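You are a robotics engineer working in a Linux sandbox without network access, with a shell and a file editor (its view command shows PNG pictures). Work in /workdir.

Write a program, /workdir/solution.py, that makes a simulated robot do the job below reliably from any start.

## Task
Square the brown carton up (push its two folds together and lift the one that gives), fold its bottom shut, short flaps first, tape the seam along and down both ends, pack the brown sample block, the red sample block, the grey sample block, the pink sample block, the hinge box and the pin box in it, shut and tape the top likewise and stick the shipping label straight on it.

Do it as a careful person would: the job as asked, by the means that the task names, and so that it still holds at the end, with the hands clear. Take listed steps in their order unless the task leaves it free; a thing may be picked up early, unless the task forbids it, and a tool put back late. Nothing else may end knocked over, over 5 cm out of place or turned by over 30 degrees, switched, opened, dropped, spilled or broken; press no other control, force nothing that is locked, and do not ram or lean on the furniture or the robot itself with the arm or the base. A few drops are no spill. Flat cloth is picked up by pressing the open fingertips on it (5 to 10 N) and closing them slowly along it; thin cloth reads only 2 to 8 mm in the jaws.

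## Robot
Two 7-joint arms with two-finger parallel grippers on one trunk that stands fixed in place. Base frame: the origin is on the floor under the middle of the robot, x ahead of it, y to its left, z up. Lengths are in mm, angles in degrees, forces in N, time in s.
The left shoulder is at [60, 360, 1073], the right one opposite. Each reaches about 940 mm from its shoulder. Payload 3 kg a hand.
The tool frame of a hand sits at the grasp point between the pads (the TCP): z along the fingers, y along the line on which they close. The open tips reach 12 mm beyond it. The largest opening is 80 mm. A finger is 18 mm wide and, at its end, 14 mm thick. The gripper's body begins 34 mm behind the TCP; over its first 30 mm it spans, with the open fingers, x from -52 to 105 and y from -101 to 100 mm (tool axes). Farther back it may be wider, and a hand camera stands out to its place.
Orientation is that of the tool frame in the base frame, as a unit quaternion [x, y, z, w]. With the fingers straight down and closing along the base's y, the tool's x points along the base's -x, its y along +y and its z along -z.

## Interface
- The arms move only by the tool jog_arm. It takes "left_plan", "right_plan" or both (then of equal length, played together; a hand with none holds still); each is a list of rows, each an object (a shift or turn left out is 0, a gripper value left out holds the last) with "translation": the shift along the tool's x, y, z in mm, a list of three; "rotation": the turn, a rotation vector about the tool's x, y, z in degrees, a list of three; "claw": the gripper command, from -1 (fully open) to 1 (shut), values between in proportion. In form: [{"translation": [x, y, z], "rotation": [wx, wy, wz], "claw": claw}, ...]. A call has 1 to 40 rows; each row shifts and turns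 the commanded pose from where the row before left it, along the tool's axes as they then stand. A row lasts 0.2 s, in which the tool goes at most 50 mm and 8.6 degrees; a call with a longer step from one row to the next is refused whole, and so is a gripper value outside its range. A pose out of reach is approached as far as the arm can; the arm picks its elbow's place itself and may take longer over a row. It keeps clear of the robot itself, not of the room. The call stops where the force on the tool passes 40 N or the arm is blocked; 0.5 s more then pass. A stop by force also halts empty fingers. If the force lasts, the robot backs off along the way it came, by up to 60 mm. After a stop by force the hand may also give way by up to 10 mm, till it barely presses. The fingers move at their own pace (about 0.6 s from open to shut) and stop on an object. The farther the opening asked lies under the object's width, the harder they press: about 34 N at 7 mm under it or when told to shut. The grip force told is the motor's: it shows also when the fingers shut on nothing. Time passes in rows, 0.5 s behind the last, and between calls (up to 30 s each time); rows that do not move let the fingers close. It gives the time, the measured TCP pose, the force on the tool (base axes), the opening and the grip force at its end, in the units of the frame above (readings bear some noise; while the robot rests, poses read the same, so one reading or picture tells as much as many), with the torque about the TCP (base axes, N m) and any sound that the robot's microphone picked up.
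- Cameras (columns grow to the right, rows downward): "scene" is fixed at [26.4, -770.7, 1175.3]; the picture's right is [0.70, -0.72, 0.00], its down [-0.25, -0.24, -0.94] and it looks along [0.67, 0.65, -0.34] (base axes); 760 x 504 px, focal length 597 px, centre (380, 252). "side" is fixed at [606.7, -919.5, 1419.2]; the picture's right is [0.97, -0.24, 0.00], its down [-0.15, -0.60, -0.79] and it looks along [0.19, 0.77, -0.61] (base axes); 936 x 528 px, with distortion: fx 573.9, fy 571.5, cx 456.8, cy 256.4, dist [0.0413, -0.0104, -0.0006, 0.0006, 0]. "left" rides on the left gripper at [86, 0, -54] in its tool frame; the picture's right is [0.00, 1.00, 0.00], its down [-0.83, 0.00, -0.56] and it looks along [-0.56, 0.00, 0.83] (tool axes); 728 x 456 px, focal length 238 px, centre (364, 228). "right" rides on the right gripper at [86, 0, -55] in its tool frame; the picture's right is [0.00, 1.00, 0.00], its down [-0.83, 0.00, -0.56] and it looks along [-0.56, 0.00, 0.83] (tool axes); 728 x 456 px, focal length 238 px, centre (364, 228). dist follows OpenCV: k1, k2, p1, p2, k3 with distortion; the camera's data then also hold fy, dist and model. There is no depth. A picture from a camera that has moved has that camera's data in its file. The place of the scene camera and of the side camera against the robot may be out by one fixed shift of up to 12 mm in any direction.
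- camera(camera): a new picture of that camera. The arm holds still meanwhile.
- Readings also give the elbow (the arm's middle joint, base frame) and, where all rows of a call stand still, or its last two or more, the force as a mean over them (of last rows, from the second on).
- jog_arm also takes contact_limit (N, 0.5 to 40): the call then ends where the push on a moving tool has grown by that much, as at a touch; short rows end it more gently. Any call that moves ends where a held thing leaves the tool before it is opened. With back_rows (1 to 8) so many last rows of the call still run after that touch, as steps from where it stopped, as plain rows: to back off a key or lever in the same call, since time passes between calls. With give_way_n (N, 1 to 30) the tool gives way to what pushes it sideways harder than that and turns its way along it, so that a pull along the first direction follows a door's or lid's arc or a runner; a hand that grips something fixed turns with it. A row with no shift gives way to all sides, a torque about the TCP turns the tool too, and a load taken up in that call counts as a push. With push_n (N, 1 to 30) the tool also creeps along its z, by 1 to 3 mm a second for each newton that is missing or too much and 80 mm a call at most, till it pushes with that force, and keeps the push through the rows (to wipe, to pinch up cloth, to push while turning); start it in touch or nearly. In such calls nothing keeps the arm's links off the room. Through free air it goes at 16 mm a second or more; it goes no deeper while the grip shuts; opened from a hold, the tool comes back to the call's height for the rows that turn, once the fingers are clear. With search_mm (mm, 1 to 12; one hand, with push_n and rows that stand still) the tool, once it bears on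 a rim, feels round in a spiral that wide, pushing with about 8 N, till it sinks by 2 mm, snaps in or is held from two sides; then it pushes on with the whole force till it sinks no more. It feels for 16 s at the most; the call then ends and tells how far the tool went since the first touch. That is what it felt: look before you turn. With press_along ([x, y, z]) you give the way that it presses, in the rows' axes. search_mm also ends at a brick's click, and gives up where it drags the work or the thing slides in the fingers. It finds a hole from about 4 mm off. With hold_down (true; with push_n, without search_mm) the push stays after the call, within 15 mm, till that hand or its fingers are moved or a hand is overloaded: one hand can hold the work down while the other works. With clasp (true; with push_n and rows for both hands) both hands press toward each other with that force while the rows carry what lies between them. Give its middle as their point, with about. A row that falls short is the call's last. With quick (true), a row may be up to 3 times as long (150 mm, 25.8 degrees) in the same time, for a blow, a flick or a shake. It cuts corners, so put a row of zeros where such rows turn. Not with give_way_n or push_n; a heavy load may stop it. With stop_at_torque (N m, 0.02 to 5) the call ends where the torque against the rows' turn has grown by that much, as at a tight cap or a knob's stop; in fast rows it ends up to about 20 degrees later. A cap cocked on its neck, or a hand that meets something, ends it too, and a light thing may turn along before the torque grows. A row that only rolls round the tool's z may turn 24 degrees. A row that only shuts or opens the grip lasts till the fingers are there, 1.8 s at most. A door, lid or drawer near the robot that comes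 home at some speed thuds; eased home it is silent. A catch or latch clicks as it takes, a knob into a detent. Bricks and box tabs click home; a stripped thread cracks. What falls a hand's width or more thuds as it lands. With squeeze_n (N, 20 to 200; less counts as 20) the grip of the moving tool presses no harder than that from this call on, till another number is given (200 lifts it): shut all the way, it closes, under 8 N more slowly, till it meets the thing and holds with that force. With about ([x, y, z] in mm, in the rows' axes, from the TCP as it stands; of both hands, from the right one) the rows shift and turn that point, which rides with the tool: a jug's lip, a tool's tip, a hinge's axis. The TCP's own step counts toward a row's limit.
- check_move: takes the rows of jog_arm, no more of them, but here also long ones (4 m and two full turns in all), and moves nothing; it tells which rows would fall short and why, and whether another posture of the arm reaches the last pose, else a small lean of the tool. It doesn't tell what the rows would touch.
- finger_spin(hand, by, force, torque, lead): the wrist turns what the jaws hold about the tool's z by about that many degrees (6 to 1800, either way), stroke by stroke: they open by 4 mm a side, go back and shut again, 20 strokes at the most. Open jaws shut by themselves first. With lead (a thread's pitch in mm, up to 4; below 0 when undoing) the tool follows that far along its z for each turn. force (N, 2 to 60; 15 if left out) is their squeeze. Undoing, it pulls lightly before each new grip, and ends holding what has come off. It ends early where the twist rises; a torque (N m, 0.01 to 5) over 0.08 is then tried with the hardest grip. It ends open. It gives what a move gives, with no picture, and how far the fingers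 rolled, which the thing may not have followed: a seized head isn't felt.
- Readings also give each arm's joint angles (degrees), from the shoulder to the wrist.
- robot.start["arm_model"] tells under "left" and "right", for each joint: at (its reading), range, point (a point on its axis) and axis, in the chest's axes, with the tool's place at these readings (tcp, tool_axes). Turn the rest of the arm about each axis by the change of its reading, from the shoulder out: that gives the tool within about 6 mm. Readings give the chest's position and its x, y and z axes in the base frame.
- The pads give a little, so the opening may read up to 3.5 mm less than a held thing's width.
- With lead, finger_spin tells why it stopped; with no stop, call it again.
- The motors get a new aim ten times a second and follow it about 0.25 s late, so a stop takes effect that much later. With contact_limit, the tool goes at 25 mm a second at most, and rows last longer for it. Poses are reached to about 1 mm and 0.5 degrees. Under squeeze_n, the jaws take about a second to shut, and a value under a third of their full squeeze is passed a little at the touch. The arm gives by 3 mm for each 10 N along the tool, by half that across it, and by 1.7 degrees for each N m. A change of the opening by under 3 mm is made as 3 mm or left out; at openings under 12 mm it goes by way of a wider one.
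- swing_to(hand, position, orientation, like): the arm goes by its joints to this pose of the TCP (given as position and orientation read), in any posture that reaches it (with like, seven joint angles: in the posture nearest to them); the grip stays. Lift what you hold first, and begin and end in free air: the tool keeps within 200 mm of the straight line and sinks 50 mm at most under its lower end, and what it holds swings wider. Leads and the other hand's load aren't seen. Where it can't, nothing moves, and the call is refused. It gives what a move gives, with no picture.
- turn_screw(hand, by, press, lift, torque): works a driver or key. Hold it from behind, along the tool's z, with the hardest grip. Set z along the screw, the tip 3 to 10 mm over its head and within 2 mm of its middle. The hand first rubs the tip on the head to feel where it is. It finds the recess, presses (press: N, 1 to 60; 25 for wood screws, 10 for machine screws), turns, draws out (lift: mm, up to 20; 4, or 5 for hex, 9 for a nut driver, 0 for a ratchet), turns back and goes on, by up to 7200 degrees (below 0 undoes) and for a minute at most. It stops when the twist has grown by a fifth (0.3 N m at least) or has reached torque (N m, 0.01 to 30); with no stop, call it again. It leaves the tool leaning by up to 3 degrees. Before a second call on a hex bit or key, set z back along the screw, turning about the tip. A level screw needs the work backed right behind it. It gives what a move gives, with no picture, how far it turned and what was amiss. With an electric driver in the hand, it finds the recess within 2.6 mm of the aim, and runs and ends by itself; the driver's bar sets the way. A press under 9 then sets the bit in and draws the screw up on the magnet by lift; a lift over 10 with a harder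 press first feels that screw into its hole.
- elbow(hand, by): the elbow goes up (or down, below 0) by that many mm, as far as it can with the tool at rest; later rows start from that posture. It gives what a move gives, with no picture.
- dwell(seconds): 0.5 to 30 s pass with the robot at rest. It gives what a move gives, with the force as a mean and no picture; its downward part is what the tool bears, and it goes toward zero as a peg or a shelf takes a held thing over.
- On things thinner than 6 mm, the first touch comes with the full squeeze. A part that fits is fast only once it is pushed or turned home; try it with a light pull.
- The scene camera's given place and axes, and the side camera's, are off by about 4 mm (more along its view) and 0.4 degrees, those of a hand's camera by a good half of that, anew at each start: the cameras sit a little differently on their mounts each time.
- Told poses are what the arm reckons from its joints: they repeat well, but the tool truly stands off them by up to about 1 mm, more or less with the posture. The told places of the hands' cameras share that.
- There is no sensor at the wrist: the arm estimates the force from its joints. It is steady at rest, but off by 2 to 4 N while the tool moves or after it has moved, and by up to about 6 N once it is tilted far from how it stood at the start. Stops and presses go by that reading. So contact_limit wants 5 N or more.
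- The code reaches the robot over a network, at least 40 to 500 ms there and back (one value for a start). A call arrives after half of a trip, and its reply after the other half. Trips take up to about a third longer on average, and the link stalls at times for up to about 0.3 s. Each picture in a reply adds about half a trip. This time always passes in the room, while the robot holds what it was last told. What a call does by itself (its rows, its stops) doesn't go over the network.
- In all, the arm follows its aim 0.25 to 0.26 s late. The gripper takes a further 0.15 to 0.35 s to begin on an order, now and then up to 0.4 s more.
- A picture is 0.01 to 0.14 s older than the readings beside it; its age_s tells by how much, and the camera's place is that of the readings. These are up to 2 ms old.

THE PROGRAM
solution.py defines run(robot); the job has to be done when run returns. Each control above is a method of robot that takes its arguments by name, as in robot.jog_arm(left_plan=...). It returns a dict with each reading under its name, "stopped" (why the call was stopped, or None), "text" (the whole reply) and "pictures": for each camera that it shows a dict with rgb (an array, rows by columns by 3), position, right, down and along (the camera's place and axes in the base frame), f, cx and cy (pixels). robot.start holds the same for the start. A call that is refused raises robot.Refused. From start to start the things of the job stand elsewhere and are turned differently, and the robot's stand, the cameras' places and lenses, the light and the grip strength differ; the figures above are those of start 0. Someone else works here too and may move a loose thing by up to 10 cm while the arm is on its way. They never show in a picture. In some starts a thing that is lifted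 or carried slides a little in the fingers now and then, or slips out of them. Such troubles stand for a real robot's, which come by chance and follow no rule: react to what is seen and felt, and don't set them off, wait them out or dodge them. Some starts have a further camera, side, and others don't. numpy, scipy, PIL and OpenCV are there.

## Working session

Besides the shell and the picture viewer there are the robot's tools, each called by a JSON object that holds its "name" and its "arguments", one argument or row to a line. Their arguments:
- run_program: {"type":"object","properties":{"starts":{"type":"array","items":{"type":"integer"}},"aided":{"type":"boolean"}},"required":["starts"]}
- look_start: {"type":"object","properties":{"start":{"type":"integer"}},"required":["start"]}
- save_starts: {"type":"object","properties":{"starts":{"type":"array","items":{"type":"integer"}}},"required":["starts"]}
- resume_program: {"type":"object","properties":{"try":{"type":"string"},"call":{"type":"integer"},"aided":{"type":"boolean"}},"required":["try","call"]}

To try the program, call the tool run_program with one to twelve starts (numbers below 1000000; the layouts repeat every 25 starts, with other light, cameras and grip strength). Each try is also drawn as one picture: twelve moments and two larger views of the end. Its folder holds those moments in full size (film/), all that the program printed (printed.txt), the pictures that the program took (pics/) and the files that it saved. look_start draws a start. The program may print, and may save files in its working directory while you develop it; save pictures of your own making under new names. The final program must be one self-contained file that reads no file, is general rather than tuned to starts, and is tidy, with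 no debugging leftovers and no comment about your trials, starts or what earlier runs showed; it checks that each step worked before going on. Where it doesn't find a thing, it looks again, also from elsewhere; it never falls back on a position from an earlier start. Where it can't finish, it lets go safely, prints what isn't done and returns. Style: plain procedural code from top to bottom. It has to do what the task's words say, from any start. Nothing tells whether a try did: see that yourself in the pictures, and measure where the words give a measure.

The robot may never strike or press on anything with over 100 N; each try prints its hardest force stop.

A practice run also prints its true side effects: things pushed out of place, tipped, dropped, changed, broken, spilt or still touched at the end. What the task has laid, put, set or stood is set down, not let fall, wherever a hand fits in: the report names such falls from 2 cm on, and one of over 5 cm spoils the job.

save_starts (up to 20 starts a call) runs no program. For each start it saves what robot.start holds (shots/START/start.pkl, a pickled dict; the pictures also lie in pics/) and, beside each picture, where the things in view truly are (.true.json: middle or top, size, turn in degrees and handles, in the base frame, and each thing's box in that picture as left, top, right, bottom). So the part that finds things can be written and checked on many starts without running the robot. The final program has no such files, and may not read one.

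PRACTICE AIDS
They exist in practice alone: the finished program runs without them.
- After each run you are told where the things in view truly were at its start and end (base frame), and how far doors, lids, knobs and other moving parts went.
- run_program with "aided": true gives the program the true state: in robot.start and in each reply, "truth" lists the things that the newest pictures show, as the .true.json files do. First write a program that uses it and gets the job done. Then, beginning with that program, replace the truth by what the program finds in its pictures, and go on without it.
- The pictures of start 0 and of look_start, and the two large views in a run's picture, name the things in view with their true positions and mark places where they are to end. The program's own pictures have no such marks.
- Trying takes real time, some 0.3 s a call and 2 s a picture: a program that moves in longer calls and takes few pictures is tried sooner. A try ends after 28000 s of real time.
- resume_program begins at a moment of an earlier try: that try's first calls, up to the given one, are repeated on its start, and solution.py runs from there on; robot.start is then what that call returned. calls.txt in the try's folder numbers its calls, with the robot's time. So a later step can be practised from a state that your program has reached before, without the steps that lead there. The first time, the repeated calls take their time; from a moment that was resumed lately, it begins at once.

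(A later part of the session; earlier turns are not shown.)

```bash
cd /workdir && cat src/c_see.py src/d_survey.py
```

```text
# ---------------------------------------------------------------- seeing

AXES = ("right", "down", "along")
MOUNT = {"position": vec(85.6, 0, -54), "right": Y, "down": vec(-0.827, 0, -0.562), "along": vec(-0.562, 0, 0.827)}


def project(pic, points):
    rays = np.asarray(points, float) - pic["position"]
    depth = np.maximum(rays @ pic["along"], 5.0)
    column = pic["cx"] + pic["f"] * (rays @ pic["right"]) / depth
    row = pic["cy"] + pic["f"] * (rays @ pic["down"]) / depth
    return np.stack([column, row], -1) - 0.5


def silhouette(pic, parts, window=None, zoom=1.0):
    """The picture of some convex parts, as a mask over a window (left, top, width, height)."""
    left, top, width, height = window or (0, 0) + pic["rgb"].shape[1::-1]
    mask = np.zeros((round(height * zoom), round(width * zoom)), np.uint8)
    for part in parts:
        corners = (np.clip(project(pic, part), -2000, 3000) - (left, top) + 0.5) * zoom - 0.5
        cv2.fillConvexPoly(mask, cv2.convexHull(np.round(corners * 16).astype(np.int32)), 255, cv2.LINE_8, 4)
    return mask


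def from_above(pic, image, z, area, step):
    """The image laid onto the level plane z; rows run along x and columns along y."""
    xs, ys = np.meshgrid(np.arange(area[0], area[1], step), np.arange(area[2], area[3], step), indexing="ij")
    pixels = project(pic, np.stack([xs, ys, np.full(xs.shape, z)], -1)).astype(np.float32)
    return cv2.remap(image, pixels[..., 0], pixels[..., 1], cv2.INTER_LINEAR)


def prepare(pic, hand, opening):
    """Adds to a hand's picture which pixels are free of the hand, and its colours against the table's."""
    pic = dict(pic, **{key: np.array(pic[key], float) for key in MOUNT})
    turn = np.column_stack([pic[key] for key in AXES]) @ np.array([MOUNT[key] for key in AXES])
    pic["position"] += turn @ state.get((hand, "mount error"), np.zeros(3))
    parts = [cuboid((-32, -101, -45), (32, 101, -32))]
    for s in (1, -1):
        parts.append(cuboid((-11, s * (opening / 2 - 3), -14), (11, s * (opening / 2 + 17), 14)))
        parts.append(cuboid((-12, s * (opening / 2 - 3), -36), (12, s * (opening / 2 + 30), -10)))
    pic["free"] = (silhouette(dict(pic, **MOUNT), parts) == 0).astype(np.float32)
    logs = np.log(cv2.GaussianBlur(pic["rgb"].astype(np.float32), (0, 0), 0.6) + 4)
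    if (hand, "grey") not in state:
        area = (TABLE_FRONT + 10, 880, -800, 300)
        samples = from_above(pic, logs, TABLE, area, 4)[from_above(pic, pic["free"], TABLE, area, 4) > 0.99]
        state[hand, "grey"] = np.median(samples[np.ptp(samples, axis=1) < 0.35], axis=0)
    logs = logs - state[hand, "grey"]
    pic["red"], pic["blue"], pic["light"] = logs[..., 0] - logs[..., 1], logs[..., 2] - logs[..., 1], logs.mean(-1)
    return pic


def mount_error(pics):
    """How far a camera sits off its mount, from where the black pads of the open fingers show in its pictures."""
    def pads(shift):
        return [cuboid((-8.2, s * 39.9, -3.7), (8.2, s * 49.0, 11.1)) - shift for s in (1, -1)]

    light = np.max([pic["light"] for pic in pics], axis=0)
    pic = dict(pics[0], free=np.ones_like(light), **MOUNT)
    black = np.percentile(light[silhouette(pic, pads(0)) > 0], 40)
    shift, quality = fit(pads, (0, 0, 0), (5, 5, 5), [(pic, ramp(light, black + 0.5, black + 0.2))], (8, 4, 2))
    return shift if quality > 0.6 else np.zeros(3)


def ramp(values, zero, one):
    return np.clip((values - zero) / (one - zero), 0, 1).astype(np.float32)


def colour_mask(pic, colour):
    """How much each pixel looks like that colour, from 0 to 1."""
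    red, blue, light = pic["red"], pic["blue"], pic["light"]
    if colour == "brown":
        return ramp(red - blue, 0.2, 0.42) * ramp(blue, -0.08, -0.18) * ramp(red, -0.05, 0.05) * ramp(red + blue, 0.45, 0.25)
    if colour == "red":
        return ramp(red, 0.25, 0.5) * ramp(red + blue, 0.2, 0.4)
    if colour == "pink":
        return ramp(red + blue, 0.03, 0.12) * ramp(red, 0.55, 0.4) * ramp(red, 0.03, 0.1) * ramp(blue, -0.25, -0.15)
    if colour == "blue":
        return ramp(blue - red, 0.25, 0.5) * ramp(blue, 0.0, 0.15)
    if colour == "green":
        return ramp(-red - blue, 0.2, 0.45)
    small = cv2.resize(light, None, fx=0.25, fy=0.25, interpolation=cv2.INTER_AREA)
    around = cv2.medianBlur(np.uint8(np.clip(128 + 50 * small, 0, 255)), 55)
    lighter = light - cv2.resize((around.astype(np.float32) - 128) / 50, light.shape[::-1])
    neutral = ramp(np.hypot(red, blue), 0.2, 0.1)
    return neutral * (ramp(lighter, 0.08, 0.3) if colour == "grey" else ramp(lighter, 0.5, 0.8))


def fit(shape, guess, spread, views, blurs=(8, 4, 2, 1)):
    """Bends the parameters of shape till its silhouette covers the masks of views, [(picture, mask), ...].

    Gives the parameters, and the share of the outline that the masks bear out.
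    """
    guess, spread = np.array(guess, float), np.array(spread, float)
    values = guess.copy()
    for blur in blurs:
        zoom, frames = min(1.0, 2.0 / blur), []
        for pic, mask in views:
            corners = project(pic, np.vstack(shape(values)))
            low = np.clip(corners.min(0) - 5 * blur - 10, 0, np.subtract(mask.shape[::-1], 32)).astype(int)
            size = (np.clip(corners.max(0) + 5 * blur + 10, low + 32, mask.shape[::-1]).astype(int) - low) // 16 * 16
            crop = np.s_[low[1]:low[1] + size[1], low[0]:low[0] + size[0]]
            seen, free = (cv2.resize(image[crop], None, fx=zoom, fy=zoom, interpolation=cv2.INTER_AREA)
                          for image in (mask, pic["free"]))
            frames.append((pic, (*low, *size), seen, free))

        def misses(trial):
            parts, out = shape(trial), []
            for pic, window, seen, free in frames:
                drawn = cv2.resize(silhouette(pic, parts, window, 3 * zoom), seen.shape[::-1], interpolation=cv2.INTER_AREA)
                out.append(cv2.GaussianBlur((drawn / np.float32(255) - seen) * free, (0, 0), blur * zoom).ravel())
            return np.concatenate(out)

        size = 0.05 * blur
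        for _ in range(8):
            slopes = np.array([misses(values + d) - misses(values - d) for d in np.diag(spread * size)]) / (2 * size)
            weight = 0.5 * np.eye(len(values))
            change = np.linalg.solve(slopes @ slopes.T + weight, weight @ ((guess - values) / spread) - slopes @ misses(values))
            values += change * spread
            if np.abs(change).max() < 0.01 * blur:
                break
    good = total = 0
    for pic, mask in views:
        drawn = cv2.blur(silhouette(pic, shape(values)), (7, 7))
        for band, wanted in (((drawn > 190) & (drawn < 255), mask > 0.5), ((drawn > 0) & (drawn < 65), mask < 0.5)):
            good += (band * wanted * pic["free"]).sum()
            total += (band * pic["free"]).sum()
    return values, 2 * good / max(total, 60) - 1


def search(layers, area, step, yaws):
    """Where a pattern of rectangles fits best: (score, x, y, yaw).

    layers pairs each picture from above with its rectangles (weight, x0, x1, y0, y1).
    """
    reach = max(np.hypot(np.abs(box[1:3]).max(), np.abs(box[3:]).max()) for _, boxes in layers for box in boxes)
    half = int(reach / step) + 1
    xs, ys = np.mgrid[-half:half + 1, -half:half + 1] * step
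    best = (-9.0, 0, 0, 0)
    for yaw in yaws:
        u, v = xs * cos(yaw) + ys * sin(yaw), ys * cos(yaw) - xs * sin(yaw)
        score = 0
        for image, boxes in layers:
            kernel = np.zeros(u.shape, np.float32)
            for weight, x0, x1, y0, y1 in boxes:
                inside = ramp(np.minimum(u - x0, x1 - u), -step / 2, step / 2) * ramp(np.minimum(v - y0, y1 - v), -step / 2, step / 2)
                kernel += weight * inside / inside.sum()
            score = score + cv2.filter2D(image, -1, kernel, borderType=cv2.BORDER_CONSTANT)
        i, j = np.unravel_index(score.argmax(), score.shape)
        best = max(best, (float(score[i, j]), area[0] + i * step, area[2] + j * step, yaw))
    return best


# ---------------------------------------------------------------- the things of the job

BLOCK, SMALL_BOX = (70, 48, 22), (72, 45, 32)
ITEMS = {"brown sample block": ("brown", BLOCK), "red sample block": ("red", BLOCK),
         "grey sample block": ("grey", BLOCK), "pink sample block": ("pink", BLOCK),
         "hinge box": ("blue", SMALL_BOX), "pin box": ("green", SMALL_BOX)}
ITEM_AREA = (510, 980, -260, 500)


def flat_shape(values):
    """The flat carton by the middle of its outline; its folds run along its x."""
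    return placed([cuboid((-50.5, -204.5, 9), (50.5, 204.5, 11)), cuboid((-135.5, -201, 9), (135.5, 201, 11))], *values)


def see_flat_carton(pic):
    mask = colour_mask(pic, "brown")
    area = (470, 1000, -800, 150)
    top = from_above(pic, (2 * mask - 1) * pic["free"], TABLE + 12, area, 6)
    _, *guess = search([(top, [(2, -136, 136, -205, 205), (-1, -156, 156, -225, 225)])], area, 6, range(-45, 46, 5))
    return fit(flat_shape, guess, (10, 10, 3), [(pic, mask)], (4, 2, 1))


def item_shape(name, values):
    """An item by its middle; only the top of the grey one stands out from the table."""
    colour, (length, width, height) = ITEMS[name]
    return placed([cuboid((-length / 2, -width / 2, height if colour == "grey" else 0), (length / 2, width / 2, height))], *values)


def see_item(pic, name, area):
    """Finds an item by its colour and its white sticker."""
    colour, (length, width, height) = ITEMS[name]
    a, b = length / 2, width / 2
    pic = dict(pic, free=pic["free"] * (silhouette(pic, feeder_shape(state["label"])) == 0))
    mask = colour_mask(pic, colour)
    body, bright = (from_above(pic, image * pic["free"], TABLE + height, area, 3) for image in (mask, ramp(pic["light"], 0, 2)))
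    around = (-3, -a - 16, a + 16, -b - 16, b + 16)
    if height == BLOCK[2]:
        layers = [(body, [(1, -a, a, -4, b), (1, -a, -9, -b, b), (1, -a, a, -b, b), around]),
                  (bright, [(1, -8, 30, -18, -5), (-0.5, -a, a, 0, b), (-0.5, -a, -12, -b, b)])]
    else:
        layers = [(body, [(1.5, -a, a, 6, b), (1.5, -a, a, -b, -14), around]),
                  (bright, [(1, -a, a, -12, 4), (-0.5, -a, a, 6, b), (-0.5, -a, a, -b, -14)])]
    score, *guess = search(layers, area, 3, range(0, 360, 15))
    top = silhouette(pic, placed([cuboid((-a - 3, -b + 1, height), (a + 3, b - 3, height))], *guess)) / np.float32(255)
    sticker = top * ramp(np.hypot(pic["red"], pic["blue"]), 0.3, 0.2) * ramp(pic["light"], 0.1, 0.4)
    values, quality = fit(lambda values: item_shape(name, values), guess, (8, 8, 12), [(pic, np.maximum(mask, sticker))], (2, 1))
    return values, quality if score > 1.0 else 0


def gun_shape(values):
    """The red parts of the tape gun, by the middle of its handle; x runs toward the roller."""
    return placed([cuboid((-59, -10, 15), (71, 12, 43)), disc((130, 27, 53), 36)], *values)


def see_gun(pic):
    mask = colour_mask(pic, "red")
    area = (500, 1000, -900, -380)
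    top = from_above(pic, (2 * mask - 1) * pic["free"], TABLE + 45, area, 4)
    _, *guess = search([(top, [(1, -62, 62, -11, 11), (1, 100, 157, -2, 54), (-1, -80, 62, -35, 35)])], area, 4, range(-90, 91, 6))
    return fit(gun_shape, guess, (8, 8, 4), [(pic, mask)], (4, 2, 1))


def label_shape(values):
    return placed([cuboid((-57, -38, 75), (57, 38, 75))], *values)


def feeder_shape(values):
    """The feeder under the label at values, and the label's free end."""
    return placed([cuboid((-35, -62, 0), (87, 62, 77)), cuboid((-60, -41, 70), (0, 41, 77))], *values)


def see_label(pic):
    mask = cv2.morphologyEx(colour_mask(pic, "white"), cv2.MORPH_CLOSE, np.ones((5, 5)))
    area = (700, 1050, -300, 300)
    top = from_above(pic, (2 * mask - 1) * pic["free"], TABLE + 75, area, 4)
    _, *guess = search([(top, [(2, -57, 57, -38, 38), (-2, -72, 72, -53, 53)])], area, 4, range(-60, 61, 6))
    inside = silhouette(pic, placed([cuboid((-50, -32, 75), (50, 32, 75))], *guess)) / np.float32(255)
    return fit(label_shape, guess, (8, 8, 6), [(pic, np.maximum(mask, inside))], (2, 1))


def see_table_end(pic):
    """The y at which the table ends on the left."""
    area = (TABLE_FRONT + 10, 900, 270, 560)
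    top = from_above(pic, np.dstack([pic["light"], 3 * pic["blue"]]), TABLE, area, 2)
    edges = np.median(np.abs(top[:, 2:] - top[:, :-2]).sum(-1), axis=0)
    return area[2] + 2 * int(np.argmax(edges > 0.5 * edges.max()))


def carton_parts(shear, upper, lower):
    """The panels of the carton, stood on end about the middle of its walls, with its length along y.

    upper and lower are the angles of the near, far, left and right flaps: 0 in line with the wall, 90 shut.
    """
    side, normal = vec(sin(shear), -cos(shear), 0), vec(cos(shear), sin(shear), 0)
    walls = ((-85 * side, Y, -X), (85 * side, Y, X), (120 * Y, side, normal), (-120 * Y, side, -normal))
    parts = []
    for i, (middle, along, out) in enumerate(walls):
        wall, flap, hinge = (121, 119, 51) if i < 2 else (86, 80, 47)
        parts.append(middle + cuboid((-wall, 0, -hinge), (wall, 3.5, hinge)) @ [along, out, Z])
        for end, angle in ((Z, upper[i]), (-Z, lower[i])):
            axes = [along, out * cos(angle) + end * sin(angle), end * cos(angle) - out * sin(angle)]
            parts.append(middle + hinge * end + cuboid((-flap, 0, 0), (flap, 3.5, 85)) @ axes)
    return parts


OPEN, SHUT = (0, 0, 0, 0), (90, 90, 90, 90)


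def carton_pose(values, lying, lower):
    """The middle of the carton's walls, and its axes; a lying carton has its upper end toward the robot."""
    x, y, yaw, shear = values[:4]
    if lying:
        return vec(x, y, TABLE + 3.5 + 85 * sin(shear)), rot(Z, yaw) @ rot(Y, -90)
    return vec(x, y, TABLE + (54.5 if lower == SHUT else 137)), rot(Z, yaw)


def see_carton(pics, guess, upper, lower, lying=False):
    """Fits the opened carton: x, y, yaw, shear and the angles of its upper flaps."""
    def shape(values):
        middle, turn = carton_pose(values, lying, lower)
        return [part @ turn.T + middle for part in carton_parts(values[3], values[4:], lower)]

    views = [(pic, colour_mask(pic, "brown")) for pic in pics]
    rough, _ = fit(lambda values: shape([*values, guess[3], *upper]), guess[:3], (20, 20, 8), views, (32, 16, 8))
    return fit(shape, [*rough, guess[3], *upper], (10, 10, 4, 6, 6, 6, 6, 6), views)


# ---------------------------------------------------------------- looking over the table

def survey():
    """Finds how the cameras sit on their mounts, and where everything lies."""
    pics = {hand: [] for hand in HANDS}
    for left, right in (((646, 130, 1060, 0, 0), (620, -400, 1100, 0, 0)),
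                        ((690, 190, 1030, 15, 15), (690, -560, 1050, 15, -15)),
                        ((670, 40, 1030, 8, -15), (690, -340, 1060, 18, 5))):
        travel(*((vec(x, y, z), rot(Z, yaw) @ rot(Y, pitch) @ DOWN, 80) for x, y, z, pitch, yaw in (left, right)))
        for hand in HANDS:
            pics[hand].append(note(state["robot"].camera(camera=hand))["pictures"][hand])
    for hand in HANDS:
        state[hand, "mount error"] = mount_error([prepare(pic, hand, 80) for pic in pics[hand]])
        pics[hand] = [prepare(pic, hand, 80) for pic in pics[hand]]
    state["label"] = best_of(see_label, pics["left"], "the label")
    state["table end"] = np.median([see_table_end(pic) for pic in pics["left"]])
    state["gun"] = state["gun's place"] = best_of(see_gun, pics["right"], "the tape gun")
    state["carton"] = best_of(see_flat_carton, pics["right"][::-1], "the carton")
    state["items"] = {name: best_of(lambda pic: see_item(pic, name, ITEM_AREA), pics["left"], "the " + name) for name in ITEMS}


def best_of(see, pics, what):
    """What see finds in the picture that shows it best."""
    best, best_quality = None, 0.5
    for pic in pics:
        values, quality = see(pic)
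        if quality > best_quality:
            best, best_quality = values, quality
        if best_quality > 0.9:
            break
    if best is None:
        raise Trouble(what + " was not found")
    return best


def find_carton(guess, upper, lower, lying=False):
    """Looks at the opened carton from both sides."""
    for lift, reach in ((0, 0), (70, -60), (30, 60)):
        middle, turn = carton_pose(guess, lying, lower)
        target = middle + (0 if lying else 25) * Z
        height = middle[2] + (300 if lying else 290) + lift
        travel(*(facing(vec(600 + reach, middle[1] + 330 * SIDE[hand], height), target) for hand in HANDS))
        values, quality = see_carton([look(hand) for hand in HANDS], guess, upper, lower, lying)
        if quality > 0.55:
            return values
    raise Trouble("the carton was not found")
```

```bash
cd /workdir && cat src/e_gun.py src/g_square.py src/h_flaps.py src/i_tape.py
```

```text
# ---------------------------------------------------------------- the tape gun

GUN_PARK = vec(630, -760, 0)


def gun_grip(values):
    """The grip on the gun that lies at values: from above, on the handle, close to the roll."""
    turn = rot(Z, values[2])
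    return vec(*values[:2], TABLE + 31) + turn @ vec(62, 0, 0), turn @ DOWN


def take_gun():
    for attempt in range(6):
        travel(right=shifted(gun_grip(state["gun"]), vec(-30, 0, 150 + 30 * attempt), 50))
        values, quality = see_gun(look("right"))
        if quality < 0.5:
            continue
        moved = np.linalg.norm(values[:2] - state["gun"][:2]) > 25
        state["gun"] = values
        if moved:
            continue
        hold = gun_grip(values)
        move(right=[shifted(hold, 70 * Z), shifted(hold, 35 * Z)])
        if not move(right=hold, contact_limit=15):
            grip("right", 0, squeeze_n=200)
            move(right=shifted(hold, 25 * Z), speed=40)
            if 17 < opening("right") < 27:
                return
            grip("right", 50)
        move(right=shifted(hold, 120 * Z))
    raise Trouble("the tape gun could not be picked up")


def put_gun(values):
    hold = gun_grip(values)
    travel(right=shifted(hold, 30 * Z))
    move(right=shifted(hold, 0.5 * Z), speed=40)
    grip("right", 50)
    move(right=shifted(hold, 120 * Z))
    state["gun"] = values


def park_gun():
    """Lays the gun out of the carton's way."""
    if state["gun"][1] > GUN_PARK[1] + 30:
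        take_gun()
        put_gun(GUN_PARK)


# ---------------------------------------------------------------- squaring the carton up

SQUARING_PLACE = vec(675, -300, 0)
TAPING_PLACE = vec(685, -270, 50)
SIDEWAYS = tool(-Z, Y)


def find_flat_carton():
    for lift in (0, 60, 120):
        travel(right=(vec(state["carton"][0] - 30, state["carton"][1] - 20, 1040 + lift), rot(Y, 18) @ DOWN, 80))
        values, quality = see_flat_carton(look("right"))
        if quality > 0.5:
            state["carton"] = values
            return values
    raise Trouble("the flat carton was not found")


def slide_flat_carton():
    """Slides the flat carton under the fingertips to where both hands can get at its folds."""
    for _ in range(5):
        x, y, yaw = find_flat_carton()
        way = vec(*(SQUARING_PLACE[:2] - (x, y)), 0)
        if np.linalg.norm(way) < 15:
            return
        touch = (vec(x, y, TABLE + 30) + 30 * unit(way), rot(Z, yaw) @ DOWN, 60)
        travel(right=shifted(touch, 30 * Z, 60))
        move(right=shifted(touch, -16 * Z), contact_limit=8)
        move(right=[shifted(aim("right"), -3.5 * Z), shifted(aim("right"), way - 3.5 * Z)], speed=80)
        rise("right", TABLE + 100)
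    raise Trouble("the flat carton could not be slid into place")


def fold_poses(angle, squeeze, place=SQUARING_PLACE):
    """The hands at the two folds, with the short walls raised by angle and the fingers squeeze mm inside the folds.

    The left hand leans away from the rising wall, and the carton slides to the right to make room for that.
    """
    tilt = np.clip(0.8 * (angle - 25), 0, 20)
    lean = rot(X, -tilt) @ SIDEWAYS
    height = 14.5 + 0.2 * tilt
    slide = np.clip(2 * (angle - 15), 0, 130)
    room = 9
    if angle > 17:
        corners = vec((-52, 0, -34), (-52, 0, -94)) @ lean.T + (height - 3.5) * Z
        room = max(room, *((3.5 - corners[:, 2] * cos(angle)) / sin(angle) - corners[:, 1]))
    left = vec(-20, 205 + room - squeeze - slide, height)
    right = vec(-20, -44 - 170 * cos(angle) - 3 * sin(angle) + squeeze - slide, 11 + 170 * sin(angle))
    origin, turn = vec(*place[:2], TABLE), rot(Z, place[2])
    return {"left": (origin + turn @ left, turn @ lean, 20), "right": (origin + turn @ right, turn @ SIDEWAYS, 20)}


def open_carton():
    """Pushes the folds together and lifts the one that gives, on past square, so that the carton stays open."""
    for _ in range(3):
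        slide_flat_carton()
        wide = fold_poses(2, -10, state["carton"])
        travel(*(shifted(wide[hand], 110 * Z, 20) for hand in HANDS))
        move_both([{hand: shifted(wide[hand], 30 * Z) for hand in HANDS}])
        move_both([wide], speed=60)
        move_both([fold_poses(2, 2, state["carton"]), fold_poses(2, 2)], speed=30, turn=10)
        for angle, squeeze in ((2, 15), (8, 15), (14, 10), (20, 7), (30, 5), (45, 3)):
            move_both([fold_poses(angle, squeeze)], speed=20)
        move_both([fold_poses(angle, 2.5) for angle in (*np.linspace(45, 114, 9), *range(105, 44, -10))], speed=50)
        move(shifted(aim("left"), 10 * Y), shifted(aim("right"), -15 * Y), speed=30)
        move(shifted(aim("left"), vec(0, 30, 200)), shifted(aim("right"), vec(0, -20, 120)))
        values = find_carton((SQUARING_PLACE[0], SQUARING_PLACE[1] - 104, 0, 46), OPEN, OPEN, lying=True)
        if values[3] > 30:
            return values
    raise Trouble("the carton did not open")


def stand_carton(values):
    """Takes the lying carton by its upper flap and stands it on end, bottom up."""
    middle, axes = carton_pose(values, True, OPEN)
    turn = rot(Z, values[2])
    edge = middle + axes @ vec(85 * sin(values[3]) + 1.75, 0, 135)
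    pivot = middle + axes @ vec(-85 * sin(values[3]) - 3.5, 0, -137)

    def pitched(angle):
        return rot(Y, angle) @ rot(Z, 25) @ tool(X, Y)

    def hooked(angle, width):
        return pivot + turn @ rot(Y, angle) @ turn.T @ (edge + turn @ (6 * X) - pivot), turn @ pitched(15), width

    travel(left=REST["left"])
    move(right=glide("right", (edge + turn @ vec(-60, -25, 130), turn @ pitched(45), 36), like=(-30, 7, 15, 150, 110, 50, -50)))
    move(right=(edge + turn @ vec(-50, -20, 35), turn @ pitched(25)), speed=120)
    move(right=[(edge + turn @ vec(-25, -10, 6), turn @ pitched(15)), hooked(0, 36)], speed=60)
    move(right=[hooked(3, 20), hooked(8, 10), hooked(14, 0)], speed=50)
    grip("right", 0)
    move(right=[(vec(edge[0] + 50, edge[1] + 20, 1040), pitched(40)), (vec(660, -300, 1075), pitched(70)),
                (vec(715, -240, 1040), pitched(90))], speed=100, turn=25)
    move(right=(vec(715, -240, 1008), pitched(90)), speed=50)
    grip("right", 30)
    rise("right", 1100)
    return find_carton((645, -245, 0, 55), OPEN, OPEN)


def flap_pinch(place, shear, z, width):
    """Both hands from above on the short flaps of the carton that stands at place, its short walls turned to shear."""
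    turn = rot(Z, place[2] + shear - 90) @ DOWN
    return {hand: (vec(*place[:2], z) + rot(Z, place[2]) @ (121.7 * SIDE[hand] * Y), turn, width) for hand in HANDS}


def square_carton(values):
    """Bends the walls past square by the short flaps, so that they stay square, and carries the carton to its taping place."""
    start, shear = values[:3], values[3]
    travel(*flap_pinch(start, shear, 1075, 50).values())
    move_both([flap_pinch(start, shear, 1000, 50)], speed=80)
    move_both([flap_pinch(start, shear, 1000, 0)])
    move_both([flap_pinch(start, shear, 1005, 0)] + [flap_pinch(start, angle, 1005, 0) for angle in (135, 92)], turn=25)
    move_both([flap_pinch(place, 92, 1005, 0) for place in np.linspace(start, TAPING_PLACE, 7)[1:]], turn=25)
    move_both([flap_pinch(TAPING_PLACE, 92, 1000, 0)])
    move_both([flap_pinch(TAPING_PLACE, 92, 1000, 60)])
    move_both([flap_pinch(TAPING_PLACE, 92, 1075, 60)])
    return find_carton((*TAPING_PLACE, 88), OPEN, OPEN)



# ---------------------------------------------------------------- folding the flaps

def set_rim(values, lower):
    """Notes the frame of the rim that is being worked on: origin in its middle, y along the seam, z up."""
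    middle, turn = carton_pose(values, False, lower)
    state["rim"] = middle + 52 * Z, turn


def at_rim(position, turn, *width):
    origin, axes = state["rim"]
    return (origin + axes @ position, axes @ turn, *width)


def short_flap_poses(y, z, lean):
    return {hand: at_rim(vec(-33, SIDE[hand] * y, z), rot(X, -SIDE[hand] * lean) @ DOWN, 80) for hand in HANDS}


def fold_short_flaps(values, lower):
    """Each hand's inner finger bends a short flap down against the wall, so that it springs back to level."""
    set_rim(values, lower)
    travel(*short_flap_poses(190, 125, 0).values())
    move_both([short_flap_poses(190, 75, 0)], speed=100)
    move_both([short_flap_poses(*step) for step in ((135, 72, 0), (128, 50, 6), (128, 18, 12), (128, -5, 12), (131, -24, 5),
                                                    (145, -24, 0), (159, -24, 0), (159, -24, 0))], speed=40)
    move_both([short_flap_poses(*step) for step in ((135, -24, 3), (128, -5, 10), (128, 30, 10), (135, 110, 0))], speed=80)
    return find_carton(values, (0, 0, 90, 90), lower)


def long_flap_poses(far, near, gap=0):
    """The shut fingertips gap mm off the outsides of the long flaps, when these are folded by the angles far and near."""
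    poses = {}
    for hand, angle, turn in (("left", far, rot(X, -30) @ rot(Y, 30) @ rot(Z, 180) @ DOWN), ("right", near, rot(Y, -28) @ DOWN)):
        s = SIDE[hand]
        along, normal = vec(-s * sin(angle), 0, cos(angle)), vec(s * cos(angle), 0, sin(angle))
        nearest = (cuboid((-9, -14, 12), (9, 14, 12)) @ turn.T @ normal).min()
        poses[hand] = at_rim(vec(85 * s, 60, 0) + 62 * along + (2 + gap - nearest) * normal, turn, 0)
    return poses


def fold_long_flaps(values, lower):
    """Creases the long flaps one after the other, so that one hand can press them shut."""
    set_rim(values, lower)
    start = long_flap_poses(0, 0, 25)
    travel(*(shifted(start[hand], 90 * Z, 0) for hand in HANDS))
    move_both([start, long_flap_poses(0, 0, 6)], speed=100)
    move_both([long_flap_poses(*angles) for angles in ((0, 0), (10, 10), (20, 20), (35, 35), (50, 50), (65, 45), (78, 40), (88, 35),
                                                       (70, 45), (50, 55), (45, 70), (42, 80), (42, 88))], speed=45)
    end = long_flap_poses(35, 35, 30)
    move_both([long_flap_poses(42, 65), long_flap_poses(42, 42), end, {hand: shifted(end[hand], 60 * Z) for hand in HANDS}], speed=80)
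    return find_carton(values, (42, 42, 90, 90), lower)


def hold_pose(angle, above=0):
    """The left hand with a fingertip on either long flap, near the far end of the seam."""
    return at_rim(vec(0, 95, 72 * cos(angle) + 17 + above), rot(X, -30) @ rot(Z, -90) @ DOWN, 2 * min(40, 85 - 72 * sin(angle)))


def hold_flaps_shut():
    travel(left=hold_pose(45, 60))
    move(left=[hold_pose(angle) for angle in (45, 55, 65, 75, 85, 90)], speed=50)
    move(left=hold_pose(90, -10), speed=25)


# ---------------------------------------------------------------- taping

TAPING_POSTURE = (-10, 45, -10, 75, 105, 72, 95)
TAIL = 66


def gun_pose(y, z, lean):
    """The right hand when the gun's roller is at y, z of the rim's frame and its handle trails by lean."""
    u, v = -sin(lean) * Y - cos(lean) * Z, sin(lean) * Z - cos(lean) * Y
    return at_rim(vec(-2, y, z) - 175 * u + 27 * v, np.column_stack([u, v, np.cross(u, v)]) @ DOWN)


def steady_pose(above):
    """The left hand's shut fingers on the taped flaps, beside the gun's way."""
    return at_rim(vec(55, 30, 15 + above), rot(Z, -8) @ rot(X, -40) @ rot(Z, -90) @ DOWN, 0)


def tape_seam(values, lower):
    """Rolls the tape up one end wall, along the seam and down the other end wall, and cuts it there."""
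    set_rim(values, lower)
    hold_flaps_shut()
    take_gun()
    probe("taken")
    move(right=shifted(aim("right"), 120 * Z))
    move(right=glide("right", gun_pose(-175, 60, -30), like=TAPING_POSTURE), speed=150, turn=30)
    probe("swung")
    move(right=[gun_pose(-150, 0, -38), gun_pose(-145, -TAIL, -38)], speed=70)
    move(right=[gun_pose(-131, -TAIL, -38)] * 2, speed=25)
    probe("pressed")
    move(right=[gun_pose(*step) for step in ((-131, -3, -38), (-129, 4, -32), (-124, 7, -20), (-118, 8, -5))], speed=30, turn=15)
    move(right=gun_pose(-15, 7, 5), speed=40)
    probe("mid")
    move(left=hold_pose(90, 40), speed=60)
    move(left=at_rim(vec(170, 210, 170), state["rim"][1].T @ steady_pose(0)[1], 0))
    move(right=[gun_pose(*step) for step in ((80, 8, 8), (112, 10, 10), (120, 11, 18), (126, 9, 36), (130, 4, 55))], speed=40, turn=15)
    probe("edge")
    move(left=[steady_pose(60), steady_pose(5)], speed=100)
    move(left=steady_pose(-7), speed=30)
    move(right=[gun_pose(130, -25, 55), gun_pose(130, -TAIL, 48)], speed=30)
    probe("down")
    move(right=[gun_pose(130, -TAIL, 40), gun_pose(136, -TAIL, 25)], speed=30, turn=8)
    probe("cut")
    move(right=gun_pose(175, -TAIL + 10, 30), speed=40)
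    move(left=steady_pose(60), speed=80)
    move(left=at_rim(vec(250, 260, 200), state["rim"][1].T @ steady_pose(0)[1], 0))
    move(right=[gun_pose(175, 60, 20), gun_pose(-60, 90, 0)], speed=120, turn=30)
    probe("up")
    travel(right=shifted(gun_grip(GUN_PARK), 200 * Z))
    put_gun(GUN_PARK)
    return find_carton(values, SHUT, lower)
```

```bash
cd /workdir && cat dev/dbg.py dev/r2.py dev/x1.py dev/mock.py dev/stubs.py dev/mk.sh dev/t8.py dev/geo.py dev/mont.py; ls runs | tail -20
```

```text
# ======== debug layer
import pickle, time, traceback
np.set_printoptions(precision=1, suppress=True, linewidth=200)
D = {'calls': 0, 'truth': {}, 'fit': 0}
class Proxy:
    def __init__(s, r): s.r = r; s.start = r.start; s.Refused = r.Refused
    def __getattr__(s, n):
        def f(**kw):
            r = getattr(s.r, n)(**kw); D['calls'] += 1
            if r.get('truth'):
                for t in r['truth']: D['truth'][t['name']] = dict(t, at=r.get('clock', state['now']['clock']))
            if 'left_position' in r:
                ex = [l for l in r['text'].split('\n') if l.strip() and not l.startswith(('clock', 'left_', 'right_', 'chest', 'stopped', 'truth', 'taken', 'left joints', 'right joints', 'stops so far'))]
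                who = [fr.name for fr in traceback.extract_stack() if fr.name not in ('move', 'move_both', 'f', 'travel', 'grip', 'look', 'rise', '<listcomp>', 'w')][-1]
                with open('trace.txt', 'a') as fo:
                    fo.write(f"{D['calls']} {r['clock']} {who} " + ' | '.join(f"{[round(a) for a in r[h + '_position']]} F{r[h + '_ft_force']} T{r[h + '_ft_torque']} o{r[h + '_opening']} q{[round(a) for a in r[h + '_joint angles']]}" for h in HANDS if n == 'jog_arm' and h + '_plan' in kw or n != 'jog_arm' and h in kw.values()) + f" {(r.get('stopped') or '')[:90]} {' / '.join(ex)[:150] if n != 'camera' else 'CAM'}\n")
                if any('leant' in l for l in ex): print('  !', who, [l for l in ex if 'leant' in l])
            return r
        return f
def tr(name): return D['truth'].get(name, {})
def flaps():
    return ' '.join(f"{''.join(w[0] for w in n.split()[2:])}{t['now']:.0f}" for n, t in sorted(D['truth'].items()) if 'now' in t and t['at'] > state['now']['clock'] - 4)
def say(*a): print(f"[{D['calls']} {state['now']['clock']:.0f}s]", *a)
def dump(name, obj):
    D['fit'] += 1; pickle.dump(obj, open(f"{name}{D['calls']:03d}.pkl", 'wb'))
def slim(p): return {k: v for k, v in p.items() if k not in ('red', 'blue', 'light')}
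def keep(): return {k: v for k, v in state.items() if k not in ('robot', 'now')}
_see_carton = see_carton
def see_carton(pics, guess, upper, lower, lying=False):
    v, q = _see_carton(pics, guess, upper, lower, lying)
    dump('carton', dict(pics=[slim(p) for p in pics], guess=guess, upper=upper, lower=lower, lying=lying, v=v, q=q, truth=dict(D['truth']), state=keep()))
    c = tr('brown carton'); e = ''
    if c and c['at'] > state['now']['clock'] - 4:
        m, R = carton_pose(v, lying, lower); sd = R @ vec(85 * sin(v[3]) + 1.75, -85 * cos(v[3]), 0)
        e = f"err{min((m + k * sd - c['centre'] for k in (1, -1)), key=np.linalg.norm)} yaw{c['yaw']}"
    if not D.get('quiet'): say('carton', v, f'q{q:.2f}', e, flaps())
    return v, q
def checkpoint(name):
    say('==', name); pickle.dump(keep(), open(f'state_{name}.pkl', 'wb'))
def begin(robot, saved=None):
    state.clear(); state.update(pickle.load(open(saved, 'rb')) if saved else {})
    state.update(robot=Proxy(robot), now=dict(robot.start), heard='')
    if not saved: state.update({(h, 'aim'): measured(h) for h in HANDS})
def probe(tag):
    pic = look('right'); dump('gun_' + tag, dict(pic=slim(pic), pose=measured('right'), aim=aim('right'), truth=tr('red tape gun'), state=keep()))
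    g = tr('red tape gun'); p, R = measured('right'); n = state['now']
    say(tag, 'gun', R.T @ (np.array(g['centre']) - p) if g and g['at'] > n['clock'] - 1 else None, 'off', p - aim('right')[0], 'F', n['right_ft_force'], n['left_ft_force'], 'o', n['right_opening'], 'heard', state['heard'].split()); state['heard'] = ''
def guarded(robot, steps, saved=None):
    begin(robot, saved)
    try: steps()
    except Trouble as t: say('TROUBLE', str(t)[:150], [(f.name, f.lineno) for f in traceback.extract_tb(t.__traceback__)][2:-1])
def peek(tag, cam='scene'):
    state['robot'].camera(camera=cam); n = state['now']; c = tr('brown carton'); g = tr('red tape gun'); p, R = measured('right')
    say(tag, 'box', box_in_rim(), flaps(), 'gun', R.T @ (np.array(g['centre']) - p) if g and g['at'] > n['clock'] - 1 else None, 'offR', p - aim('right')[0], 'FR', n['right_ft_force'], 'FL', n['left_ft_force'], 'o', n['right_opening'], state['heard'].split()); state['heard'] = ''
def resumed(robot, steps, path):
    d = pickle.load(open('/workdir/runs/' + path, 'rb')); d = d.get('state', d)
    state.clear(); state.update(d); state.update(robot=Proxy(robot), now=dict(robot.start), heard='')
    if 'clock' not in state['now']: note(state['robot'].dwell(seconds=0.5))
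    try: steps()
    except Trouble as t: say('TROUBLE', str(t)[:150], [(f.name, f.lineno) for f in traceback.extract_tb(t.__traceback__)][2:-1])
def true_box():
    c = tr('brown carton'); R = rot(Z, c['yaw'] + 90); m = np.array(c['centre'])
    return min((m + k * 86.75 * R[:, 0] for k in (1, -1)), key=lambda q: np.linalg.norm((q - state['rim'][0])[:2])), wrap(c['yaw'] + 90, 180)
def box_in_rim():
    m, yaw = true_box(); o, R = state['rim']
    return vec(*(R.T @ (m - o))[:2], wrap(yaw - np.degrees(np.arctan2(R[1, 0], R[0, 0])), 180))

def steps():
    survey(); park_gun()
    v = square_carton(stand_carton(open_carton())); state['v'] = v; checkpoint('squared')
    v = fold_short_flaps(v, OPEN); state['v'] = v; checkpoint('short')
    v = fold_long_flaps(v, OPEN); state['v'] = v; checkpoint('long')
    v = tape_seam(v, OPEN); state['v'] = v; checkpoint('taped')
def run(robot): guarded(robot, steps)

def inhand():
    state['robot'].camera(camera='right'); state['robot'].camera(camera='scene'); g = tr('red tape gun'); p, R = measured('right')
    return f"t{g['tilt']} {R.T @ (np.array(g['centre']) - p)} o{opening('right')} g{state['now']['right_grip_force']}"
def steps():
    survey()
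    for u, z, pitch in ((48, 27, 0), (62, 27, 0), (62, 32, 0), (62, 36, 0), (62, 30, 8), (62, 30, 14)):
        travel(right=shifted(gun_grip(state["gun"]), vec(-30, 0, 150), 50))
        v, q = see_gun(look('right')); state['gun'] = v; turn = rot(Z, v[2])
        hold = (vec(*v[:2], TABLE + z) + turn @ vec(u, 1, 0), turn @ rot(Y, -pitch) @ DOWN, 36)
        move(right=[shifted(hold, 70 * Z, 36), shifted(hold, 35 * Z)])
        hit = move(right=hold, contact_limit=10)
        if hit: say(u, z, pitch, 'hit at', measured('right')[0][2]); hold = aim('right')
        grip("right", 0, squeeze_n=200); a = inhand()
        move(right=shifted(hold, 40 * Z), speed=40); b = inhand()
        note(state['robot'].dwell(seconds=4)); c = inhand(); dump('held', dict(pic=slim(look('right')), truth=tr('red tape gun'), pose=measured('right')))
        say(u, z, pitch, a, '|', b, '|', c)
        if opening('right') < 10: move(right=shifted(hold, 120 * Z, 50)); continue
        move(right=shifted(hold, 1 * Z), speed=40); grip('right', 40); move(right=shifted(hold, 120 * Z))
def run(robot): guarded(robot, steps)
"""dry run: python3 dev/mock.py [start]  - kinematic mock, perception stubs return their guess"""
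import sys, os, pickle, numpy as np, importlib.util
from scipy.spatial.transform import Rotation
os.chdir('/workdir/tmp')
spec = importlib.util.spec_from_file_location('sol', '/workdir/solution.py'); S = importlib.util.module_from_spec(spec); spec.loader.exec_module(S)
N = int(sys.argv[1]) if len(sys.argv) > 1 else 5
start = pickle.load(open(f'/workdir/shots/{N}/start.pkl', 'rb'))
sv = {k: pickle.load(open(f'/workdir/runs/037_start{N}/{k}.pkl', 'rb')) for k in 'abcdef'}
import traceback
class Mock:
    class Refused(Exception): pass
    def __init__(s):
        s.start = start; s.t = 0; s.pose = {h: (np.array(start[h + '_position'], float), Rotation.from_quat(start[h + '_orientation']).as_matrix()) for h in S.HANDS}
        s.q = {h: S.link_angles(h, start[h + '_joint angles']) for h in S.HANDS}; s.o = {h: 80 for h in S.HANDS}; s.n = {h: 0 for h in S.HANDS}; s.warned = set()
    def reply(s, stopped=None):
        r = dict(clock=round(s.t, 1), stopped=stopped, text='', pictures={})
        for h in S.HANDS:
            k = -S.SIDE[h]
            r.update({h + '_position': s.pose[h][0].tolist(), h + '_orientation': Rotation.from_matrix(s.pose[h][1]).as_quat().tolist(), h + '_ft_force': [0, 0, 0], h + '_ft_torque': [0, 0, 0], h + '_opening': s.o[h], h + '_grip_force': 0,
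                      h + '_joint angles': ((s.q[h] - S.vec(0, 0, 0, 0, 0, 180, 45 * k)) * S.vec(k, 1, k, -1, k, -1, k)).tolist()})
        return r
    def warn(s, what):
        who = [(f.name, f.lineno) for f in traceback.extract_stack() if f.filename.endswith('solution.py') and f.name not in ('move', 'move_both', 'f', 'travel', 'grip', 'look', 'rise')][-1]
        if (who, what[:12]) not in s.warned: s.warned.add((who, what[:12])); print('   WARN', who, what)
    def jog_arm(s, left_plan=None, right_plan=None, **o):
        assert not (left_plan and right_plan) or len(left_plan) == len(right_plan)
        for h, plan in (('left', left_plan), ('right', right_plan)):
            for row in plan or []:
                t, w = np.array(row['translation']), np.array(row['rotation'])
                assert np.linalg.norm(t) <= 50 and np.linalg.norm(w) <= 8.6, (t, w)
                p, R = s.pose[h]; s.pose[h] = (p + R @ t, R @ Rotation.from_rotvec(np.radians(w)).as_matrix())
                if 'claw' in row: s.o[h] = max(40 * (1 - row['claw']), getattr(S, 'MOCK_WIDTH', lambda h, p: 0)(h, s.pose[h][0]))
                f = S.postures(h, s.pose[h])
                if not len(f): s.warn(f'{h} unreachable {s.pose[h][0].round()}'); continue
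                d = ((f - s.q[h]) ** 2).sum(1) + 0.3 * (np.maximum(0, 15 - S.joint_room(f)) ** 2).sum(1); q = f[d.argmin()]
                if (np.abs(q - s.q[h]).max() if abs(q[1]) > 12 else max(abs((q - s.q[h])[[0, 2]].sum()), np.abs(q - s.q[h])[3:].max())) > 28: s.warn(f'{h} jump {s.q[h].round()} -> {q.round()} at {s.pose[h][0].round()}')
                elif S.joint_room(q).min() < 3: s.warn(f'{h} limit {q.round()} at {s.pose[h][0].round()}')
                s.q[h] = q
        s.t += 0.2 * len(left_plan or right_plan) + 0.7
        return s.reply()
    def dwell(s, seconds): s.t += seconds; return s.reply()
    def camera(s, camera):
        k = {'left': 'ace', 'right': 'bdf'}[camera][min(s.n[camera], 2)]; s.n[camera] += 1
        d = sv[k]; return dict(stopped=None, text='', pictures={camera: d['pictures'][camera] if 'pictures' in d else d['pic'] if 'pic' in d else d}, truth=[])
exec(open('/workdir/dev/stubs.py').read())
S.run(Mock())
_survey = S.survey
def survey():
    _survey()
    S.see_gun = lambda pic: (S.state['gun'], 1)
    S.see_flat_carton = lambda pic: ((S.vec(*S.SQUARING_PLACE[:2], 3) if flat.pop() else S.state['carton']), 1)
    S._see_carton = lambda pics, guess, upper, lower, lying=False: (S.vec(*guess[:4], *upper), 1)
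    S.see_item = lambda pic, name, area: (S.state['items'][name], 1)
    S.see_label = lambda pic: (S.state['label'], 1)
    S.dump = lambda *a: None
flat = [1] * 20 + [0]
S.survey = survey
def MOCK_WIDTH(h, p):
    names = [f.name for f in traceback.extract_stack()]
    return 22 if 'take_gun' in names else 0
S.MOCK_WIDTH = MOCK_WIDTH
#!/bin/bash
cd /workdir; cat src/[a-y]_*.py $(for f in "$@"; do echo dev/$f; done) > solution.py; python3 -m py_compile solution.py && python3 -m pyflakes solution.py 2>/dev/null | head; echo built $(wc -l < solution.py)
import sys; sys.path.insert(0,'/workdir'); sys.path.insert(0,'/workdir/dev')
import numpy as np, itertools
from solution import *
from geo import parts
from scipy.spatial import cKDTree
def cloud(lo,hi,step=12):
    return np.stack(np.meshgrid(*[np.linspace(a,b,max(2,int((b-a)/step)+1)) for a,b in zip(lo,hi)]),-1).reshape(-1,3)
def handcloud(op): return np.vstack([cloud(*b) for b in parts(op).values()])
def gun_cloud():
    g=[cloud((-59,-11,-16),(71,11,16)), cloud((215,-40,-28),(250,5,28)), cloud((60,-30,-29),(240,40,-26))]
    g+= [disc((128.5,26,z),53.5) for z in (-26,0,26)]
    return (np.vstack(g)-(62,0,2))@DOWN
def arm_cloud(h,q):
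    p,R=shoulder(h)-333*Z,np.eye(3); pts=[]
    for (o,l,t),a in zip(LINKS,q):
        p=p+o*R[:,0]; R=R@rot(X,t)@rot(Z,a); p=p+l*R[:,2]; pts.append(p)
    return np.vstack([np.linspace(pts[i],pts[i+1],8) for i in (3,5)])
if __name__=='__main__':
  set_rim((685,-270,50,90), OPEN)
  H0=handcloud(0); H=handcloud(22); G=gun_cloud()
  fin=[(130,4,55),(130,-30,55),(130,-70,48),(136,-70,25),(160,-65,30)]
  RH=cKDTree(np.vstack([H@gun_pose(*f)[1].T+gun_pose(*f)[0] for f in fin])); RG=cKDTree(np.vstack([G@gun_pose(*f)[1].T+gun_pose(*f)[0] for f in fin]))
  o,B=state['rim']; res=[]
  for x,y,az,lean,spin in itertools.product((45,62),(-20,10,40),(-8,-25,-40,-55),(30,40,50),(-60,-90,-120,-150,-180)):
    R=rot(Z,az)@rot(X,-lean)@rot(Z,spin)@DOWN
    P=H0@R.T; tip=P[np.linalg.norm(H0,axis=1)<25][:,2].min(); P=P+vec(x,y,2-tip)
    rest=P[np.linalg.norm(H0,axis=1)>30]; inside=(np.abs(rest[:,0])<100)&(np.abs(rest[:,1])<135)
    if inside.any() and rest[inside][:,2].min()<12: continue
    pose=at_rim(vec(x,y,2-tip),R); f=postures('left',pose); f=f[(np.abs(f[:,2])<50)&(np.abs(f[:,4])<90)]
    if not len(f): continue
    room=joint_room(f).min(1).max(); W=np.vstack([P@B.T+o, P@B.T+o+45*Z])
    if room>25: res.append((round(RH.query(W)[0].min()),round(RG.query(W)[0].min()),round(room),x,y,az,lean,spin,round(-tip,1),round(rest[:,2].min())))
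  res.sort(key=lambda r:-min(r[0]-30,r[1]))
  for r in res[:14]: print(r)
  print([r for r in res if r[5:8]==(-8,40,-90)][:6])
import numpy as np
from lib0 import V, rot, X, Y, Z
def parts(op):
    o = op / 2
    return {'body': ((-32, -101, -104), (32, 101, -34)), 'block': ((-52, -22, -94), (-32, 22, -34)), 'cam': ((67, -18, -73), (105, 18, -35)), 'stick': ((32, -6, -98), (72, 6, -60)),
            'wrist': ((-46, -46, -260), (46, 46, -104)), 'f+': ((-9, o, -12), (9, o + 14, 12)), 'f-': ((-9, -o - 14, -12), (9, -o, 12)),
            's+': ((-10, o + 3, -34), (10, o + 26, -12)), 's-': ((-10, -o - 26, -34), (10, -o - 3, -12))}
def panel(o, a, b, step=4):
    na, nb = int(np.linalg.norm(a) / step) + 2, int(np.linalg.norm(b) / step) + 2
    return (o + np.linspace(0, 1, na)[:, None, None] * a + np.linspace(0, 1, nb)[None, :, None] * b).reshape(-1, 3)
def box(L=0, R=0, N=0, F=0):
    """box frame: origin at rim centre, long axis y; flap angles (0 upright, 90 shut)"""
    s, c = lambda d: np.sin(np.radians(d)), lambda d: np.cos(np.radians(d))
    return {'L': panel(V(-79, 120, -4), 158 * X, 86 * V(0, -s(L), c(L))), 'R': panel(V(-79, -120, -4), 158 * X, 86 * V(0, s(R), c(R))),
            'N': panel(V(-85, -120, 0), 240 * Y, 86 * V(s(N), 0, c(N))), 'F': panel(V(85, -120, 0), 240 * Y, 86 * V(-s(F), 0, c(F))),
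            'walls': np.vstack([panel(V(x, -120, -101), 240 * Y, 101 * Z) for x in (-85, 85)] + [panel(V(-85, y, -101), 170 * X, 97 * Z) for y in (-120, 120)]),
            'floor': panel(V(-85, -120, -97), 170 * X, 240 * Y, 8)}
def clear(p, R, op, pans, below=12):
    out = {}
    for pn, P in pans.items():
        Q = (P - p) @ R
        for hn, (lo, hi) in parts(op).items():
            d = np.maximum(np.array(lo) - Q, Q - np.array(hi))
            sd = (np.linalg.norm(np.maximum(d, 0), axis=1) + np.minimum(d.max(1), 0)).min() - 1.75
            if sd < below: out[hn + ':' + pn] = int(round(sd))
    return out
import sys, cv2, numpy as np
# usage: mont.py out cols scale file[:x0,y0,x1,y1] ...
out, cols, sc = sys.argv[1], int(sys.argv[2]), float(sys.argv[3])
ims = []
for a in sys.argv[4:]:
    f, *c = a.split(':')
    im = cv2.imread(f)
    if c:
        x0, y0, x1, y1 = map(int, c[0].split(',')); im = im[y0:y1, x0:x1]
    im = cv2.resize(im, None, fx=sc, fy=sc, interpolation=cv2.INTER_CUBIC if sc > 1 else cv2.INTER_AREA)
    cv2.putText(im, f.split('/')[-1][:-4], (4, 14), 0, 0.5, (0, 255, 255), 1)
    ims.append(im)
H = max(i.shape[0] for i in ims); W = max(i.shape[1] for i in ims)
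ims = [cv2.copyMakeBorder(i, 0, H - i.shape[0], 0, W - i.shape[1], 0) for i in ims]
while len(ims) % cols: ims.append(np.zeros_like(ims[0]))
cv2.imwrite(out, np.vstack([np.hstack(ims[i:i + cols]) for i in range(0, len(ims), cols)]))
039_start10
039_start13
039_start5
040_start13
040_start5
041_start13
041_start5
042_start10
042_start5
043_start5
044_start5
045_start5
046_start13
046_start2
046_start5
047_start5
048_start5
049_start10
049_start13
049_start2
```

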